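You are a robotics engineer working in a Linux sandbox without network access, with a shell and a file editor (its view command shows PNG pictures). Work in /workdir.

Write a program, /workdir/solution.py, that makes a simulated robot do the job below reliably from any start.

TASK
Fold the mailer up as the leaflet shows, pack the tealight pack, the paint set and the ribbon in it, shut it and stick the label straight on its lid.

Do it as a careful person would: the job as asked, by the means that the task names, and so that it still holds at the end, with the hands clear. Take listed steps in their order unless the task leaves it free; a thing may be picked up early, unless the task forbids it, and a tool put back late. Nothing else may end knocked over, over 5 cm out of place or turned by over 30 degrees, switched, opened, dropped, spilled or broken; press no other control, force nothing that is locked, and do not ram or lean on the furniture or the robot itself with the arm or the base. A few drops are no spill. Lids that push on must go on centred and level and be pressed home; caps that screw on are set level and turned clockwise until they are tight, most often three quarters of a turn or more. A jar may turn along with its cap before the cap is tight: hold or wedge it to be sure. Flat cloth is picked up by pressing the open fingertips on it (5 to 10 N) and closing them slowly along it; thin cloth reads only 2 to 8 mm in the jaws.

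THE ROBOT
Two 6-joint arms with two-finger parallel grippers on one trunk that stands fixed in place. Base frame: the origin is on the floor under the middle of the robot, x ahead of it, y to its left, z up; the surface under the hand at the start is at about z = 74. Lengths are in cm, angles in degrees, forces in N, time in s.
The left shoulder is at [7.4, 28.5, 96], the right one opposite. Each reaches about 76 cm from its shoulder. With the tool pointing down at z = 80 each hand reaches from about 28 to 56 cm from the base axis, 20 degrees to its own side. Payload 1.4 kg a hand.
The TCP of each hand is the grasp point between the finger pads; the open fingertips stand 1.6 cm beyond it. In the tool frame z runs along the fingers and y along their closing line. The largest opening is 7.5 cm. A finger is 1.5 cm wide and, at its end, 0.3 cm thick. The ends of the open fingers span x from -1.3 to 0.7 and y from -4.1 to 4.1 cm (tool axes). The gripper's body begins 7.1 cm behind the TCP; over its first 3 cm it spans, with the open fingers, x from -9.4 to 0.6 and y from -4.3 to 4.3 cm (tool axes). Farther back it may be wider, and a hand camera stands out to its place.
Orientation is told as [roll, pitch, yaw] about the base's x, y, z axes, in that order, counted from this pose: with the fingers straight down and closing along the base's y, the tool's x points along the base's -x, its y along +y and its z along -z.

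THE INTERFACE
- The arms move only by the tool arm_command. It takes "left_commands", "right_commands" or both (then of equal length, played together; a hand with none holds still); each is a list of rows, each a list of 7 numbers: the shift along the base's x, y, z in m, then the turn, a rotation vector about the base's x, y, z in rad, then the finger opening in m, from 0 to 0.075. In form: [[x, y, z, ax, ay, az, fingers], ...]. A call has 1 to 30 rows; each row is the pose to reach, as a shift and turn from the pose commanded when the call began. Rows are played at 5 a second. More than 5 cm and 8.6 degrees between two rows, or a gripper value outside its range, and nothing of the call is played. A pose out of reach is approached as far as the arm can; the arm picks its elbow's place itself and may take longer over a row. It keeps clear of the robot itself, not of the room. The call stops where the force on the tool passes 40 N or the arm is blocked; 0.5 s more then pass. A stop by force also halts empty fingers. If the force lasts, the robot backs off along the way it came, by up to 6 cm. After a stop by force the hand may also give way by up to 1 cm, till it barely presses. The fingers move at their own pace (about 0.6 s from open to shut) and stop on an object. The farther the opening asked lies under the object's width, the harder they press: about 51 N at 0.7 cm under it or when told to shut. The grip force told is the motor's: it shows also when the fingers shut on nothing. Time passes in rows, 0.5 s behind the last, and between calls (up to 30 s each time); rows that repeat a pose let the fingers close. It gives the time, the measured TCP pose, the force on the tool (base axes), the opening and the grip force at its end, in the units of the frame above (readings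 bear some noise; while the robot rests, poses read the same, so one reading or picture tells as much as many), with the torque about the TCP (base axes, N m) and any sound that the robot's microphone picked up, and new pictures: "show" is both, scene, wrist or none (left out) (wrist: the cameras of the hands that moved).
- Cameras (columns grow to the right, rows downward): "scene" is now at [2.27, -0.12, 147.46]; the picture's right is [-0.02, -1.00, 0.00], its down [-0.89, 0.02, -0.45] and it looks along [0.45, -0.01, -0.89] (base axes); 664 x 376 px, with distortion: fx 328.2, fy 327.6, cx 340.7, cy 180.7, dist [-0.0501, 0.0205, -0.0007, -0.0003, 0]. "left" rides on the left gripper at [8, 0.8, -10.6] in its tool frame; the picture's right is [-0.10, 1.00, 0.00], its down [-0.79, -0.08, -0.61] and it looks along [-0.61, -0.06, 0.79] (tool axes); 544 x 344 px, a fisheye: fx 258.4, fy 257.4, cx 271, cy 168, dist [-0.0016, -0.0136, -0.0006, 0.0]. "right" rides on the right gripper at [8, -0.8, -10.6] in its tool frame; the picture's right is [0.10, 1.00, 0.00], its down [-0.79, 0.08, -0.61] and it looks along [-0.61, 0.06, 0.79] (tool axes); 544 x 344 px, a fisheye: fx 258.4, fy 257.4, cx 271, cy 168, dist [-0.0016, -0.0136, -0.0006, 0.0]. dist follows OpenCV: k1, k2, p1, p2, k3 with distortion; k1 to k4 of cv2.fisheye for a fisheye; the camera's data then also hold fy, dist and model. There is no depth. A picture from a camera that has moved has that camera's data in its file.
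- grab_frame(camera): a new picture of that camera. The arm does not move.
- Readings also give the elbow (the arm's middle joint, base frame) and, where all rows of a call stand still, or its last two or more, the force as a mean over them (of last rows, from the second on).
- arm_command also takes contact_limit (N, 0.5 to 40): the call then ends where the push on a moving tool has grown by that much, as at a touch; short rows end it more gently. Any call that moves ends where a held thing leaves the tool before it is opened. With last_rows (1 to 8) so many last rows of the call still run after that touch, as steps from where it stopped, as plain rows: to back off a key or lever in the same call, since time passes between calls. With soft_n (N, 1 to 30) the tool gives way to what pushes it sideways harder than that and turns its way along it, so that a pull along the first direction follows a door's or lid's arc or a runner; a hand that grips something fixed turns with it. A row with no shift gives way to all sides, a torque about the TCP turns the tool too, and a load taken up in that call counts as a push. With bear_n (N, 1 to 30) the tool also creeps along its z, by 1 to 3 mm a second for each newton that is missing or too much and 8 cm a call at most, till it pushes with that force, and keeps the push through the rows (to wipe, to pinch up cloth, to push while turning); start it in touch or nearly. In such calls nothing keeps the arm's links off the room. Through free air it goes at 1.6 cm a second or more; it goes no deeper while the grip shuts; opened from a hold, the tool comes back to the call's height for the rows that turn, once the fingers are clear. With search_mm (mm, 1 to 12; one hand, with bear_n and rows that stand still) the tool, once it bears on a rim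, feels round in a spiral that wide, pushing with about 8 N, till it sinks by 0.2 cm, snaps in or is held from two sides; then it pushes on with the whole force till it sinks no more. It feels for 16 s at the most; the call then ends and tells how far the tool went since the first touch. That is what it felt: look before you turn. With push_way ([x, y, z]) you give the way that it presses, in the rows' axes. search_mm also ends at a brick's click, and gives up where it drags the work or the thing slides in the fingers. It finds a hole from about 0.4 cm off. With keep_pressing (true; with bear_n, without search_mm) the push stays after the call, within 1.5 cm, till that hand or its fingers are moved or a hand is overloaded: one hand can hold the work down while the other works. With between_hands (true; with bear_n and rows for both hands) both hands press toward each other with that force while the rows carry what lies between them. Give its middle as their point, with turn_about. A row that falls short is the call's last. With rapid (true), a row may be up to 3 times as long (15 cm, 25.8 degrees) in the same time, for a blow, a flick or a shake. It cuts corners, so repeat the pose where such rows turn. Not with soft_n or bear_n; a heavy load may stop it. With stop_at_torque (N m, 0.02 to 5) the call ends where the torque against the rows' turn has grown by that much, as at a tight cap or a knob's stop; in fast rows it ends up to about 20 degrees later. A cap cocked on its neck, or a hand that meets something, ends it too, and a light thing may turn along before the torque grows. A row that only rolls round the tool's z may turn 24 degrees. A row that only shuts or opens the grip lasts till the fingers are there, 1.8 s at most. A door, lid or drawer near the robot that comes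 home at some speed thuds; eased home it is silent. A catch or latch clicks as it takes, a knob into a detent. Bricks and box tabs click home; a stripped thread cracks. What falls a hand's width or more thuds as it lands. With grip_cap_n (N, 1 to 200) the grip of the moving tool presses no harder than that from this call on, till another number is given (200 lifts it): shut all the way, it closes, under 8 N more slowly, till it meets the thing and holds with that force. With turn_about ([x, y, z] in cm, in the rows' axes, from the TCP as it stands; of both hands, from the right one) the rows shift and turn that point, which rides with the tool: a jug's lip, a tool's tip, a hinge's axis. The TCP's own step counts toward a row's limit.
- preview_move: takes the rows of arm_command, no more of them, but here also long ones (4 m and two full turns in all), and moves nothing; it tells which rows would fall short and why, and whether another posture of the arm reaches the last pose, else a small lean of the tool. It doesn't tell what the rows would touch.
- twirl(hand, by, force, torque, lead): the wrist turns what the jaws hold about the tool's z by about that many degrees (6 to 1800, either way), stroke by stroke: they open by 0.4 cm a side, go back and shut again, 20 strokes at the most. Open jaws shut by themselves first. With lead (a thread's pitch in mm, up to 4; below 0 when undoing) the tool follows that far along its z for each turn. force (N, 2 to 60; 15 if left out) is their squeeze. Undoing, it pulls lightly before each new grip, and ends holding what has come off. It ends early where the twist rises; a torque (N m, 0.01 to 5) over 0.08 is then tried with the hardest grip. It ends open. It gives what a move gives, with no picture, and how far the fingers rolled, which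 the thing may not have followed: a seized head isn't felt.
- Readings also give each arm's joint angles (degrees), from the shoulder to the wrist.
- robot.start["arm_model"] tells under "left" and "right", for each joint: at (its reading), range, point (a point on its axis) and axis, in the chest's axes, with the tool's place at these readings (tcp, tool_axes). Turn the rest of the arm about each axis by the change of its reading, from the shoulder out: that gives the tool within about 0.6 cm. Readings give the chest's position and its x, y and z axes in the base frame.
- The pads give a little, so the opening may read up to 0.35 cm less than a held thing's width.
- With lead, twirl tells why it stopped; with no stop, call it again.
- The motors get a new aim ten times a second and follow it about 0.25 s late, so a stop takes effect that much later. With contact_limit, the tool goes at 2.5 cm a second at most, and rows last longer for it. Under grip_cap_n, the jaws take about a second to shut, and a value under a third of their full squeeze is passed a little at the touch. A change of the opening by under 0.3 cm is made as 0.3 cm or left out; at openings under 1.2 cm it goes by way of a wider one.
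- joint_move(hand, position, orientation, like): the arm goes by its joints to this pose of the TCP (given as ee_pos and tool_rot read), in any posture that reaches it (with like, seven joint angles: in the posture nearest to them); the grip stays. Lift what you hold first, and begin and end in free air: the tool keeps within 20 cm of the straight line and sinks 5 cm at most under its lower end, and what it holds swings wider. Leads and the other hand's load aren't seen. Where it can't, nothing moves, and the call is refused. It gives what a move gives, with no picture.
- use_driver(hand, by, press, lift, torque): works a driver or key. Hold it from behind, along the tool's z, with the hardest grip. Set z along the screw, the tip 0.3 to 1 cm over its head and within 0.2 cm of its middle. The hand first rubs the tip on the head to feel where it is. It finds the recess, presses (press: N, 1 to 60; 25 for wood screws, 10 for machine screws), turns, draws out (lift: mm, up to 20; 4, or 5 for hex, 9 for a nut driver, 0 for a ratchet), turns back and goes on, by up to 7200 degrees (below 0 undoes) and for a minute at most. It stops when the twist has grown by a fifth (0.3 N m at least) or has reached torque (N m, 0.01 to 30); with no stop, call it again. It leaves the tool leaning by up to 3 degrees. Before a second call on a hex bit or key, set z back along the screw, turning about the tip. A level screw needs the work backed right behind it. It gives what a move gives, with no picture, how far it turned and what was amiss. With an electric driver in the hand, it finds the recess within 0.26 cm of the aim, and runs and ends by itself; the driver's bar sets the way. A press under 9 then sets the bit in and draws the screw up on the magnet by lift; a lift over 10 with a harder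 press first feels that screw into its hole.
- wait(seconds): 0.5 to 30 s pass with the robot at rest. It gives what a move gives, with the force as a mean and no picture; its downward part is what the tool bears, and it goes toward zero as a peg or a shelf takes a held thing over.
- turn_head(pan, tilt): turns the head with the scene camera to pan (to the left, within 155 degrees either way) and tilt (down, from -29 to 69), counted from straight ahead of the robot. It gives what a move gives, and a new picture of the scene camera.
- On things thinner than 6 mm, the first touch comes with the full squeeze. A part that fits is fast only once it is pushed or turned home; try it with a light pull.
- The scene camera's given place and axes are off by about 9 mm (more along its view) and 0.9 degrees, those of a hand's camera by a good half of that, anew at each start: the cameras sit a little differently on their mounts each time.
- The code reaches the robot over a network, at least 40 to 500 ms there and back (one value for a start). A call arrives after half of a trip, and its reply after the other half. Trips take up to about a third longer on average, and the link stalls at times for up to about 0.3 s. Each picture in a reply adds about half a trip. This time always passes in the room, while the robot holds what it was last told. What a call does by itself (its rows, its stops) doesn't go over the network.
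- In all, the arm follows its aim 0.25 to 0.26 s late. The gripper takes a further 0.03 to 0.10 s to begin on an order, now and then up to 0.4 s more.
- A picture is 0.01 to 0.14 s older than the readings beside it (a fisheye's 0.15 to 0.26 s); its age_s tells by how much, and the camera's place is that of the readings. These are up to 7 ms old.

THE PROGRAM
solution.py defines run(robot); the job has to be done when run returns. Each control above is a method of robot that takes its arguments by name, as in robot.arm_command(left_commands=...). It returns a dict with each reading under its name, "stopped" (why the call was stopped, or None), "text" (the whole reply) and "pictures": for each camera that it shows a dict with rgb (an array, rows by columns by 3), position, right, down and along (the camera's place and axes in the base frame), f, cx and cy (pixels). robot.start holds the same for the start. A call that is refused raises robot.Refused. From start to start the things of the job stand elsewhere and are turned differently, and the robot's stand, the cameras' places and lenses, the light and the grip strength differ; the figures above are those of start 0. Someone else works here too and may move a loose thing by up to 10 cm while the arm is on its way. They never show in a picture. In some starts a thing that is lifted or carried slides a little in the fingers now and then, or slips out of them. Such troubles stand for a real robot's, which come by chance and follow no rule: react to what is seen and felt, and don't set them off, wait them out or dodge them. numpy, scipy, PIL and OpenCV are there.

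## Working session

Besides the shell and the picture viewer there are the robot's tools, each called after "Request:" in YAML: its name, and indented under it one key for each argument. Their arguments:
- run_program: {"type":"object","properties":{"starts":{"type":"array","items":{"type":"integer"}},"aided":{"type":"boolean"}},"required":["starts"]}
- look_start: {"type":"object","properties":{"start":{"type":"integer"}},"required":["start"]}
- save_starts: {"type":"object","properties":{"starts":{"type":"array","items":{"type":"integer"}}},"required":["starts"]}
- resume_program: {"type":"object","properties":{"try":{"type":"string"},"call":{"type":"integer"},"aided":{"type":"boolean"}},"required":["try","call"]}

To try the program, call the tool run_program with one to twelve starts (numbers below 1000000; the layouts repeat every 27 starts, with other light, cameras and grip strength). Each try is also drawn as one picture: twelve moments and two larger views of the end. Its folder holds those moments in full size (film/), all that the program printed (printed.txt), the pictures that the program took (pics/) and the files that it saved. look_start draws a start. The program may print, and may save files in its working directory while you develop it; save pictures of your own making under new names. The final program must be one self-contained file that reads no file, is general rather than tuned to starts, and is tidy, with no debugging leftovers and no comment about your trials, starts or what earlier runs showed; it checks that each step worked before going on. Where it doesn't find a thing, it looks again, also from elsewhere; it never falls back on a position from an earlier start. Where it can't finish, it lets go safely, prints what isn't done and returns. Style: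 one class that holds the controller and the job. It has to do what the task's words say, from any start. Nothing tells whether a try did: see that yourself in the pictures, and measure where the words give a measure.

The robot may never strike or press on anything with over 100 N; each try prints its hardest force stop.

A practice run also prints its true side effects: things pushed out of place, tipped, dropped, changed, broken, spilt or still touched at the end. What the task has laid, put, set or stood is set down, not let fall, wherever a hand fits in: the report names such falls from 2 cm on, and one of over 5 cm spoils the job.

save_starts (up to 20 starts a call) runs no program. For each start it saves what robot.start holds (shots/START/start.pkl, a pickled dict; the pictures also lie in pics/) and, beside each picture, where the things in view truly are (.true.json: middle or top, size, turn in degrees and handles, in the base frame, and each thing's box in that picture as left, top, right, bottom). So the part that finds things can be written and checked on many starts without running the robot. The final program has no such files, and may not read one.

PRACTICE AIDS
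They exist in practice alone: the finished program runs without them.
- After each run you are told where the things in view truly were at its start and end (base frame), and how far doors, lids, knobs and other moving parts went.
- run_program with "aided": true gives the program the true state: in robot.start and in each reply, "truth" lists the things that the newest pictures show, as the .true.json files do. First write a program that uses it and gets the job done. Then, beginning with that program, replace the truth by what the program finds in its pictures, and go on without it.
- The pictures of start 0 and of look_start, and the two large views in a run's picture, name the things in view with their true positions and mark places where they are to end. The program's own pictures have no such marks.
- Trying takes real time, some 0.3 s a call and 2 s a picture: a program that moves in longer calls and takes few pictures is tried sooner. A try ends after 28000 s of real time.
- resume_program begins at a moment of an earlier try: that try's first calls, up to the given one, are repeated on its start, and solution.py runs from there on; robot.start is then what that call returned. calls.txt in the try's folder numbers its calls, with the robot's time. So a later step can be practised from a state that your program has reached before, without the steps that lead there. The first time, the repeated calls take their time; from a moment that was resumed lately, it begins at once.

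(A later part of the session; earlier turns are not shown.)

```bash
cd /workdir && ls && wc -l core.py dev.py exp.py && cat core.py
```

```text
cal1.py
cal2.py
cal3.py
cal4.py
core.py
dev.py
dry.py
exp.py
exp_ear.py
exp_left.py
exp_lid.py
exp_pack.py
exp_roll.py
exp_side.py
fit0.py
geo.py
kin.py
lay.py
mk.sh
mont.py
o.sh
off.py
opt.py
out.sh
pics
runs
shots
snaps.py
solution.py
st
start0
t1.py
t2.py
tips.py
tools.py
view
  495 core.py
  211 dev.py
   27 exp.py
  733 total
import re
from types import SimpleNamespace

import cv2
import numpy as np
from scipy.ndimage import map_coordinates
from scipy.optimize import least_squares
from scipy.spatial.transform import Rotation

HANDS = ("left", "right")
SIDE = {"left": 1, "right": -1}
JOINTS = [0, 1, 3, 4, 5, 6]
DOWN = np.diag([-1.0, 1.0, -1.0])
TIP = np.array([0.0, 0.0, 1.6])
WRIST = np.array([4.4, 0.0, 16.63])
UPPER_ARM, FOREARM = 26.4, np.hypot(6, 24.5)
TIP_CORNERS = np.array([[0.67, 3.95, 1.6], [0.67, -3.95, 1.6]])
FRICTION = np.array([0.17, 0.68, 0.45, 0.3, 0.35, 0.33])
STIFFNESS = np.array([80.0, 80.0, 80.0, 10.0, 10.0, 10.0])
TABLE = 74.0
CARD = 0.29

HALF_OUTLINE = np.array([
    (-11.85, 1.0), (-11.85, 9.45), (-11.6, 9.5), (-11.6, 12.2), (-10.3, 14.6), (-5.65, 14.6), (-5.65, 16.1),
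    (-5.3, 16.4), (-5.1, 22.9), (5.1, 22.9), (5.3, 16.4), (5.65, 16.1), (5.65, 14.6), (10.3, 14.6), (11.7, 12.2),
    (11.7, 9.45), (12.2, 8.7), (13.2, 10.8), (15, 12.7), (17.5, 13.8), (20.5, 13.8), (22.6, 8.62), (23, 8.2),
    (27, 8.2), (28.1, 7.6), (28.55, 6.4), (28.55, 0)])
OUTLINE = np.vstack([HALF_OUTLINE, (HALF_OUTLINE * [1, -1])[::-1]])



def box_corners(u0, u1, half):
    return [(u0, -half), (u1, -half), (u1, half), (u0, half)]


# name: parent, a point of the crease, the way from the crease to the free edge, corners in the flat blank
PANELS = {
    "base": (None, (0, 0), (0, 0), box_corners(-5.62, 5.62, 9.82)),
    "F": ("base", (-5.62, 0), (-1, 0), box_corners(-11.85, -5.62, 9.45)),
    "B": ("base", (5.62, 0), (1, 0), box_corners(5.62, 11.93, 9.45)),
    "L": ("B", (11.93, 0), (1, 0), box_corners(11.93, 22.95, 8.62)),
    "T": ("L", (22.95, 0), (1, 0), [(22.95, -8.2), (27, -8.2), (28.1, -7.6), (28.55, -6.4), (28.55, 6.4), (28.1, 7.6),
                                    (27, 8.2), (22.95, 8.2)])}
for prefix, side in (("l", 1), ("r", -1)):
    for name, parent, corners in (
            ("fe", "F", [(-5.9, 9.45), (-5.9, 14.6), (-10.3, 14.6), (-11.6, 12.2), (-11.6, 9.45)]),
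            ("be", "B", [(5.9, 9.45), (5.9, 14.6), (10.3, 14.6), (11.7, 12.2), (11.7, 9.45)]),
            ("w", "L", [(12.2, 8.62), (13.2, 10.8), (15, 12.7), (17.5, 13.8), (20.5, 13.8), (22.6, 8.62)]),
            ("o", "base", [(-5.65, 9.82), (-5.65, 16.14), (5.65, 16.14), (5.65, 9.82)]),
            ("t", prefix + "o", [(-5.5, 16.14), (-5.3, 16.83), (5.3, 16.83), (5.5, 16.14)]),
            ("i", prefix + "t", [(-5.3, 16.83), (-5.1, 22.9), (5.1, 22.9), (5.3, 16.83)])):
        PANELS[prefix + name] = (parent, (0, side * corners[0][1]), (0, side), np.array(corners) * [1, side])


class Failed(Exception):
    pass


def sin(angle):
    return np.sin(np.radians(angle))


def cos(angle):
    return np.cos(np.radians(angle))


def acos(value):
    return np.degrees(np.arccos(np.clip(value, -1, 1)))


def atan(y, x):
    return np.degrees(np.arctan2(y, x))


def turn(vector):
    """Rotation matrix of a rotation vector in degrees."""
    return cv2.Rodrigues(np.radians(np.asarray(vector, float)))[0]


def turn_of(matrix):
    """Rotation vector in degrees of a rotation matrix."""
    return Rotation.from_matrix(matrix).as_rotvec(degrees=True)


def rpy(roll, pitch, yaw):
    return turn([0, 0, yaw]) @ turn([0, pitch, 0]) @ turn([roll, 0, 0]) @ DOWN


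class Job:
    def __init__(self, robot):
        self.robot = robot
        self.reply = robot.start
        self.arms = {hand: self.make_arm(hand) for hand in HANDS}
        self.scene_error = np.zeros(6)
        self.box = None

    # ---------------------------------------------------------------- kinematics

    def make_arm(self, hand):
        side = SIDE[hand]
        arm = SimpleNamespace(
            hand=hand, limits=np.array(self.robot.start["arm_model"][hand]["range"])[JOINTS],
            points=np.array([[6, 0, 91.9], [8, 0, 96], [8, 0, 122.4], [2, 0, 146.9], [2, 0, 154.29], [2, 0, 154.29]])
            + [0, 30 * side, 0], axes=np.array([[0, 0, -side], *[[0, 1, 0]] * 3, [-side, 0, 0], [0, 1, 0]], float),
            error=np.zeros(21), lag=np.array([-FRICTION, FRICTION]), way=np.zeros(6),
            grip=min(self.reply[hand + "_grip_width"], 7.5), push=np.zeros(6), bias=np.zeros(6))
        arm.sent = np.array(self.reply[hand + "_ee_pos"]), rpy(*self.reply[hand + "_tool_rot"])
        arm.q = self.solve(arm, *arm.sent)[0]
        return arm

    @staticmethod
    def fk(arm, q):
        """TCP, tool axes, joint points and joint axes as the motors read them."""
        rot, shift, points, axes = np.eye(3), np.zeros(3), [], []
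        for point, axis, angle in zip(arm.points, arm.axes, q):
            points.append(rot @ point + shift)
            axes.append(rot @ axis)
            rot = rot @ turn(axis * angle)
            shift = points[-1] - rot @ point
        rot = rot @ turn([90 * SIDE[arm.hand], 0, 0])
        return points[-1] + rot @ WRIST, rot, np.array(points), np.array(axes)

    @staticmethod
    def solve(arm, tcp, rot):
        """Joint readings for a pose of the TCP, and the centimetres of reach that are left."""
        side, wrist = SIDE[arm.hand], tcp - rot @ WRIST - [6, 30 * SIDE[arm.hand], 96]
        swing = atan(wrist[1], wrist[0])
        rot = turn([0, 0, -swing]) @ rot
        pitch, bend = atan(rot[0, 2], rot[2, 2]) % 360, acos(-side * rot[1, 2])
        out, up = np.hypot(*wrist[:2]) - 2 - 7.39 * sin(pitch), wrist[2] - 7.39 * cos(pitch)
        elbow = acos((out ** 2 + up ** 2 - UPPER_ARM ** 2 - FOREARM ** 2) / (2 * UPPER_ARM * FOREARM))
        shoulder = atan(out, up) - atan(FOREARM * sin(elbow), UPPER_ARM + FOREARM * cos(elbow))
        elbow += atan(6, 24.5)
        x = turn([side * bend, 0, 0]) @ turn([0, -pitch, 0]) @ rot[:, 0]
        return (np.array([-side * swing, shoulder, elbow, pitch - shoulder - elbow, bend, atan(-x[2], x[0])]),
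                UPPER_ARM + FOREARM - np.hypot(out, up))

    def true_pose(self, arm, q, error=None):
        """Where the fingertips truly are at these joint readings."""
        error = arm.error if error is None else error
        tcp, rot = self.fk(arm, q + error[:6])[:2]
        mount = turn(error[9:12])
        rot = mount @ rot
        return arm.points[0] + mount @ (tcp - arm.points[0]) + error[6:9] + rot @ (TIP + error[18:21]), rot

    def ik(self, arm, tip, rot):
        """Joint readings that truly put the fingertips at this pose, and about how many cm it is within reach."""
        error = arm.error
        mount = turn(error[9:12])
        tcp = arm.points[0] + mount.T @ (tip - rot @ (TIP + error[18:21]) - error[6:9] - arm.points[0])
        q, slack = self.solve(arm, tcp, mount.T @ rot)
        q -= error[:6]
        return q, min(slack, np.minimum(q - arm.limits[:, 0], arm.limits[:, 1] - q).min() / 4)

    def margin(self, hand, tip, rot):
        return self.ik(self.arms[hand], np.asarray(tip, float), rot)[1]

    def read_joints(self, hand, reply=None):
        reply = reply or self.reply
        return self.solve(self.arms[hand], np.array(reply[hand + "_ee_pos"]), rpy(*reply[hand + "_tool_rot"]))[0]

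    def where(self, hand):
        return self.true_pose(self.arms[hand], self.read_joints(hand))

    def aim(self, hand):
        return self.true_pose(self.arms[hand], self.arms[hand].q)

    # ---------------------------------------------------------------- motion

    def command_for(self, arm):
        """The pose to command so that the soft joints come to arm.q and push with arm.push."""
        at, rot, points, axes = self.fk(arm, arm.q)
        torque = np.cross(axes, (at + rot @ TIP - points) / 100) @ arm.push[:3] + axes @ arm.push[3:] / 100
        lag = arm.lag[0] + (arm.lag[1] - arm.lag[0]) * (arm.way + 1) / 2
        q = arm.q + lag + arm.bias + np.degrees(torque / STIFFNESS)
        return self.fk(arm, np.clip(q, arm.limits[:, 0] + 0.5, arm.limits[:, 1] - 0.5))[:2]

    def leg(self, arm, goal, step):
        """The rows that a waypoint needs, and the joint readings along the way to it."""
        tip, rot = self.true_pose(arm, arm.q)
        shift, spin = np.asarray(goal.get("tip", tip)) - tip, turn_of(goal.get("rot", rot) @ rot.T)
        pace, first = goal.get("step", step), arm.q

        def straight(part):
            q, margin = self.ik(arm, tip + part * shift, turn(part * spin) @ rot)
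            if margin < 0:
                raise Failed(f"the {arm.hand} hand can't reach {np.round(tip + part * shift)} {margin:.1f} {q.round()}")
            return q

        last = straight(1)
        rows = max(goal.get("rows", 1), np.linalg.norm(shift) / pace, np.linalg.norm(spin) / min(6.0, 4 * pace))
        if goal.get("free"):
            return max(rows, abs(last - first).max() / 7), lambda part: first + part * (last - first)
        return rows, straight

    def move(self, step=2.5, rest=1, **paths):
        """Moves one or both hands through waypoints: dicts with tip, rot, grip and push, each optional."""
        options = {key: paths.pop(key) for key in list(paths) if key not in HANDS}
        paths = {hand: path if isinstance(path, list) else [path] for hand, path in paths.items()}
        rows = {hand: [] for hand in paths}
        for index in range(max(map(len, paths.values()))):
            legs, count = {}, 1
            for hand, path in paths.items():
                arm, goal = self.arms[hand], path[index] if index < len(path) else {}
                needed, joints = self.leg(arm, goal, step)
                extra = np.r_[goal.get("push", arm.push), 0, 0, 0][:6] - arm.push
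                legs[hand] = joints, arm.push, extra, arm.grip, goal.get("grip", arm.grip) - arm.grip
                count = max(count, needed, np.linalg.norm(extra[:3]) / 2.5)
            count = int(np.ceil(count - 0.01))
            for part in np.arange(1, count + 1) / count:
                for hand, (joints, push, extra, grip, wider) in legs.items():
                    arm, q = self.arms[hand], joints(part)
                    arm.way = np.clip(arm.way + (q - arm.q) / 0.1, -1, 1)
                    arm.q, arm.push, arm.grip = q, push + part * extra, grip + part * wider
                    rows[hand].append((*self.command_for(arm), arm.grip))
        return self.play({hand: poses + poses[-1:] * rest for hand, poses in rows.items()}, **options)

    def play(self, rows, **options):
        while len(next(iter(rows.values()))):
            rows, commands = self.in_short_steps(rows), {}
            for hand, poses in rows.items():
                arm = self.arms[hand]
                origin, axes = arm.sent
                commands[hand + "_commands"] = [
                    [*((tcp - origin) / 100), *np.radians(turn_of(rot @ axes.T)), min(max(grip, 0), 7.5) / 100]
                    for tcp, rot, grip in poses[:30]]
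                arm.sent = poses[:30][-1][:2]
            self.reply = self.robot.arm_command(**commands, **options)
            stop, done, options = self.reply["stopped"], 30, {k: v for k, v in options.items() if k != "grip_cap_n"}
            if stop:
                print("STOP", stop)
                for hand, arm in self.arms.items():
                    arm.sent = np.array(self.reply[hand + "_ee_pos"]), rpy(*self.reply[hand + "_tool_rot"])
                    rows.setdefault(hand, [(*self.command_for(arm), arm.grip)] * len(poses))
                if "left the tool" not in stop:
                    raise Failed(stop)
                done = max(int(re.search(r"row (\d+)", stop).group(1)) - 1, 0)
            elif "short" in self.reply["text"]:
                raise Failed(f"{[l for l in self.reply['text'].splitlines() if 'short' in l]}")
            rows = {hand: poses[done:] for hand, poses in rows.items()}
        return self.reply

    def in_short_steps(self, rows):
        """Puts further rows between those that lie farther apart than a row can go."""
        last, short = {hand: self.arms[hand].sent for hand in rows}, {hand: [] for hand in rows}
        for poses in zip(*rows.values()):
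            steps = [(tcp - last[hand][0], turn_of(rot @ last[hand][1].T)) for hand, (tcp, rot, _) in zip(rows, poses)]
            count = 1 + int(max(max(np.linalg.norm(shift) / 4.8, np.linalg.norm(spin) / 8.2) for shift, spin in steps))
            for hand, (shift, spin), pose in zip(rows, steps, poses):
                short[hand] += [(last[hand][0] + shift * part, turn(spin * part) @ last[hand][1], pose[2])
                                for part in np.arange(1, count + 1) / count]
                last[hand] = pose
        return {hand: poses for hand, poses in short.items()}

    def settle(self, *hands, tolerance=0.1, tries=3):
        """In free air: learns how far each joint trails and takes out what is left of the miss."""
        for _ in range(tries):
            rows = {}
            for hand in hands:
                arm = self.arms[hand]
                if np.linalg.norm(self.where(hand)[0] - self.aim(hand)[0]) < tolerance:
                    continue
                for joint, miss in enumerate(arm.q - self.read_joints(hand)):
                    if abs(arm.way[joint]) == 1 and abs(miss) < 1.5:
                        arm.lag[int(arm.way[joint] > 0), joint] += miss
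                    if abs(miss) > 0.06:
                        arm.way[joint] = np.sign(miss)
                rows[hand] = [(*self.command_for(arm), arm.grip)] * 2
            if not rows:
                break
            self.play(rows)

    # ---------------------------------------------------------------- cameras

    @staticmethod
    def project(camera, points):
        x, y, z = np.moveaxis((np.asarray(points, float) - camera.position) @ camera.axes, -1, 0)
        k = camera.dist
        if camera.fisheye:
            radius = np.hypot(x, y) + 1e-12
            angle = np.arctan2(radius, z)
            t = angle * angle
            scale = angle * (1 + t * (k[0] + t * (k[1] + t * (k[2] + t * k[3])))) / radius
            a, b = x * scale, y * scale
        else:
            a, b = x / np.maximum(z, 1e-3), y / np.maximum(z, 1e-3)
            t = np.minimum(a * a + b * b, 2.5)
            scale = 1 + t * (k[0] + t * (k[1] + t * k[4]))
            a, b = (a * scale + 2 * k[2] * a * b + k[3] * (t + 2 * a * a),
                    b * scale + k[2] * (t + 2 * b * b) + 2 * k[3] * a * b)
        return np.stack([a, b], -1) * camera.focal + camera.centre

    @staticmethod
    def shifted(camera, error):
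        return SimpleNamespace(**{**vars(camera), "position": camera.position + error[:3],
                                  "axes": turn(error[3:]) @ camera.axes})

    def hand_camera(self, arm, camera, error):
        tip, rot = self.true_pose(arm, camera.q, error)
        return tip + rot @ (camera.mount[0] + error[12:15]), rot @ turn(error[15:18]) @ camera.mount[1]

    def camera(self, name, reply):
        """The picture of that camera with the place where it truly was."""
        shot = reply["pictures"][name]
        axes = Rotation.from_matrix(np.array([shot["right"], shot["down"], shot["along"]]).T).as_matrix()
        camera = SimpleNamespace(
            name=name, rgb=shot["rgb"], position=np.array(shot["position"]), axes=axes, dist=shot["dist"],
            fisheye=shot["model"] == "fisheye", focal=np.array([shot["f"], shot["fy"]]),
            centre=np.array([shot["cx"], shot["cy"]]))
        if name == "scene":
            return self.shifted(camera, self.scene_error)
        arm = self.arms[name]
        camera.q = self.read_joints(name, reply)
        tcp, rot = self.fk(arm, camera.q)[:2]
        camera.mount = rot.T @ (camera.position - tcp) - TIP, rot.T @ axes
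        camera.position, camera.axes = self.hand_camera(arm, camera, arm.error)
        return camera

    def look(self, name):
        shot = self.robot.grab_frame(camera=name)
        return self.camera(name, {**self.reply, **shot})

    @staticmethod
    def sample(image, pixels):
        return map_coordinates(image.astype(np.float32), [pixels[..., 1], pixels[..., 0]], order=1)

    @staticmethod
    def card_colours(camera):
        """Masks of the pink card and the wood, and a picture that is bright on the card."""
        red, green, blue = np.moveaxis(cv2.GaussianBlur(camera.rgb.astype(np.float32), (0, 0), 0.7) + 4, -1, 0)
        tint, lit = np.log(red * blue / green ** 2), red + green + blue > 180
        return lit & (tint > 0.18) & (tint < 0.9), lit & (tint < 0.05) & (red > 1.2 * blue), red + blue - 2 * green

    # ---------------------------------------------------------------- the flat blank and calibration

    def at(self, points, box=None):
        """Base-frame place of points in the mailer's frame (toward the lid, to the left, up from the table)."""
        x, y, yaw = self.box if box is None else box
        return np.asarray(points, float) @ turn([0, 0, yaw]).T + [x, y, TABLE]

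    @staticmethod
    def folded(name, points, angles):
        """Mailer-frame place of points of a panel, given as in the flat blank with their height over its middle."""
        points = np.asarray(points, float)
        while name != "base":
            parent, (u, v), (du, dv), _ = PANELS[name]
            if angles.get(name):
                points = (points - [u, v, 0]) @ turn(np.array([dv, -du, 0]) * angles[name]).T + [u, v, 0]
            name = parent
        return points + [0, 0, CARD / 2]

    @staticmethod
    def outline_points():
        points, normals = [], []
        for a, b in zip(OUTLINE[:-1], OUTLINE[1:]):
            length = np.linalg.norm(b - a)
            count = int(length / 0.5) if length > 0.8 else 0
            for part in (np.arange(count) + 0.5) / max(count, 1):
                points.append([*(a + (b - a) * part), CARD])
                normals.append([(a - b)[1] / length, (b - a)[0] / length, 0])
        return np.array(points), np.array(normals)

    def find_blank(self, camera):
        pink = self.card_colours(camera)[0]
        x, y = np.meshgrid(np.arange(-10, 110, 0.5), np.arange(-75, 75, 0.5), indexing="ij")
        plan = self.sample(pink, self.project(camera, np.stack([x, y, np.full_like(x, TABLE + CARD)], -1)))
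        best = (0, None)
        for yaw in range(-180, 180, 3):
            shape = np.zeros((129, 129), np.float32)
            corners = OUTLINE @ turn([0, 0, yaw])[:2, :2].T * 2 + 64
            cv2.fillPoly(shape, [np.round(corners[:, ::-1]).astype(np.int32)], 1)
            _, score, _, (column, row) = cv2.minMaxLoc(cv2.matchTemplate(plan, shape, cv2.TM_CCOEFF_NORMED))
            if score > best[0]:
                best = score, np.array([x[row + 64, 0], y[0, column + 64], yaw])
        return best[1] if best[0] > 0.75 else None

    def camera_from_blank(self, camera, box, reach=4.0):
        """Where the camera is if the flat blank lies at box, with the weight of that estimate, or None."""
        points, normals = self.outline_points()
        pink, wood, bright = self.card_colours(camera)
        score = pink.astype(np.float32) - wood
        edge, inner, outer = (self.at(points + gap * normals, box) for gap in (0, -0.7, 0.7))
        tangents = self.at(points + 0.05 * np.cross(normals, [0, 0, 1]), box)
        shifts = np.arange(-reach, reach + 0.1, 0.6)
        guesses = [np.array([x, y, 0, 0, 0, yaw]) for x in shifts for y in shifts for yaw in (-4, 0, 4)]

        def overlap(error):
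            moved = self.shifted(camera, error)
            inside, outside = self.sample(score, self.project(moved, np.stack([inner[::2], outer[::2]])))
            return inside.sum() - outside.sum()

        error = max(guesses, key=overlap)
        for span in (12, 8, 5, 3, 3):
            moved = self.shifted(camera, error)
            pixels = self.project(moved, edge)
            across = (self.project(moved, tangents) - pixels)[:, ::-1] * [1, -1]
            across /= np.linalg.norm(across, axis=1)[:, None]
            across *= np.sign(((self.project(moved, outer) - pixels) * across).sum(1))[:, None]
            lines = pixels[:, None] + np.arange(-span - 3, span + 3.01, 0.25)[:, None] * across[:, None]
            profile = self.sample(bright, lines)
            drop = (profile[:, :-6] - profile[:, 6:])[:, 9:-9]
            index, each = drop.argmax(1) + 12, np.arange(len(lines))
            good = ((self.sample(pink, lines[each, index - 10]) > 0.9) & (drop.max(1) > 10)
                    & (self.sample(wood, lines[each, index + 12]) > 0.5))
            if good.sum() < 80:
                return None
            seen = lines[each, index][good]

            def misses(error):
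                return ((self.project(self.shifted(camera, error), edge[good]) - seen) * across[good]).sum(1)

            fit = least_squares(misses, error, loss="soft_l1", f_scale=0.5)
            error = fit.x
        if np.median(abs(fit.fun)) > 0.8:
            return None
        spread = 2.0 * np.linalg.inv(fit.jac.T @ fit.jac) + np.diag([0.06] * 3 + [0.15] * 3) ** 2
        return self.shifted(camera, error), np.linalg.cholesky(np.linalg.inv(spread)).T

    def find_fingertips(self, cameras):
        """Pixels of the open fingers' tips, which stand dark in every picture of a hand's camera."""
        image = cv2.GaussianBlur(np.median([c.rgb.max(2) for c in cameras], 0).astype(np.float32), (0, 0), 0.6)
        mounted = SimpleNamespace(**{**vars(cameras[0]), "position": cameras[0].mount[0] + TIP,
                                     "axes": cameras[0].mount[1]})
        found = []
        for left, top in self.project(mounted, TIP_CORNERS).astype(int) - 28:
            window = image[top:top + 70, left:left + 56]
            labels = cv2.connectedComponents((window < np.percentile(window, 12) + 45).astype(np.uint8))[1]
            rows, columns = np.nonzero(labels == np.bincount(labels[-1])[1:].argmax() + 1)
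            point = np.array([columns[rows <= rows.min() + 1].mean(), rows.min()])
            line = point + np.arange(-4, 4.01, 0.1)[:, None] * [0, 1]
            profile = self.sample(window, line)
            point = line[np.argmax(profile < (profile[:10].mean() + profile[-10:].mean()) / 2)]
            line = point + [0, 1.5] + np.arange(-5, 5.01, 0.25)[:, None] * [1, 0]
            profile = self.sample(window, line)
            weight = np.clip(min(profile[0], profile[-1]) - profile - 10, 1e-6, None)
            found.append([left + weight @ line[:, 0] / weight.sum(), top + point[1]])
        return mounted, np.array(found)

    def survey_poses(self, hand, count=8):
        """Well-reached poses, as unlike as may be, from which that hand's camera sees the blank."""
        arm, side, random = self.arms[hand], SIDE[hand], np.random.default_rng(0)
        poses, joints = [], []
        while len(poses) < 60:
            roll, pitch, yaw, u, v, height = random.uniform([-30, -35, 0, -9, -10, 6], [30, 10, 100, 10, 14, 15])
            tip, rot = self.at([u, side * v, height]), rpy(roll, pitch, -side * yaw)
            sight = rot @ [-0.35, 0, 0.94]
            eye = tip + rot @ [8, 0, -12.2]
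            target = eye + sight * (TABLE - eye[2]) / sight[2]
            wrist = tip + rot @ [-4.4, 0, -18]
            if (np.linalg.norm(target - self.at([3, 0, 0])) < 14 and min(eye[0], wrist[0]) > 23 and eye[2] > TABLE + 14
                    and self.margin(hand, tip, rot) > 2):
                poses.append((tip, rot))
                joints.append(self.ik(arm, tip, rot)[0] / [10, 15, 20, 20, 20, 30])
        chosen = [0]
        while len(chosen) < count:
            apart = np.linalg.norm(np.array(joints)[:, None] - np.array(joints)[chosen], axis=2).min(1)
            chosen.append(int(apart.argmax()))
        return [poses[index] for index in sorted(chosen, key=lambda index: joints[index][0])]

    def calibrate(self, scene, views):
        """Fits both arms, the cameras' mounts and the blank's place to pictures of the blank."""
        guess = self.box
        fixes = {hand: [fix for fix in (self.camera_from_blank(c, guess) for c in views[hand]) if fix]
                 for hand in HANDS}
        scene_fix = self.camera_from_blank(scene, guess)
        if scene_fix is None or min(map(len, fixes.values())) < 4:
            return False
        tips = {hand: self.find_fingertips(views[hand]) for hand in HANDS}
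        spread = np.r_[0.6, 0.8, 0.8, 2, 2, 2.5, [0.5] * 3, [0.7] * 3, [0.35] * 3, [0.4] * 3, [0.1] * 3]

        def placed(camera, change):
            spin, centre = turn([0, 0, change[2]]), np.r_[guess[:2], 0]
            return spin @ (camera.position - centre) + centre + [*change[:2], 0], spin @ camera.axes, spin

        def gap(position, axes, camera, change):
            seen, seen_axes, spin = placed(camera, change)
            return np.r_[spin.T @ (position - seen), spin.T @ np.degrees(cv2.Rodrigues(axes @ seen_axes.T)[0].ravel())]

        def misses(x):
            out = [gap(scene.position, scene.axes, scene_fix[0], x[42:]) / ([0.8] * 3 + [0.9] * 3)]
            for hand, error in zip(HANDS, (x[:21], x[21:42])):
                out += [weight @ gap(*self.hand_camera(self.arms[hand], seen, error), seen, x[42:])
                        for seen, weight in fixes[hand]]
                mounted, pixels = tips[hand]
                out += [(self.project(self.shifted(mounted, error[12:18]), TIP_CORNERS) - pixels).ravel() / 0.5,
                        error / spread]
            return np.concatenate(out)

        fit = least_squares(misses, np.zeros(45), loss="soft_l1", f_scale=2.0, ftol=1e-4)
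        self.arms["left"].error, self.arms["right"].error = fit.x[:21], fit.x[21:42]
        self.box = guess + fit.x[42:]
        position, axes, _ = placed(scene_fix[0], fit.x[42:])
        self.scene_error = np.r_[position - scene.position, turn_of(axes @ scene.axes.T)]
        self.dbg = fit, fixes, tips
        return True
```

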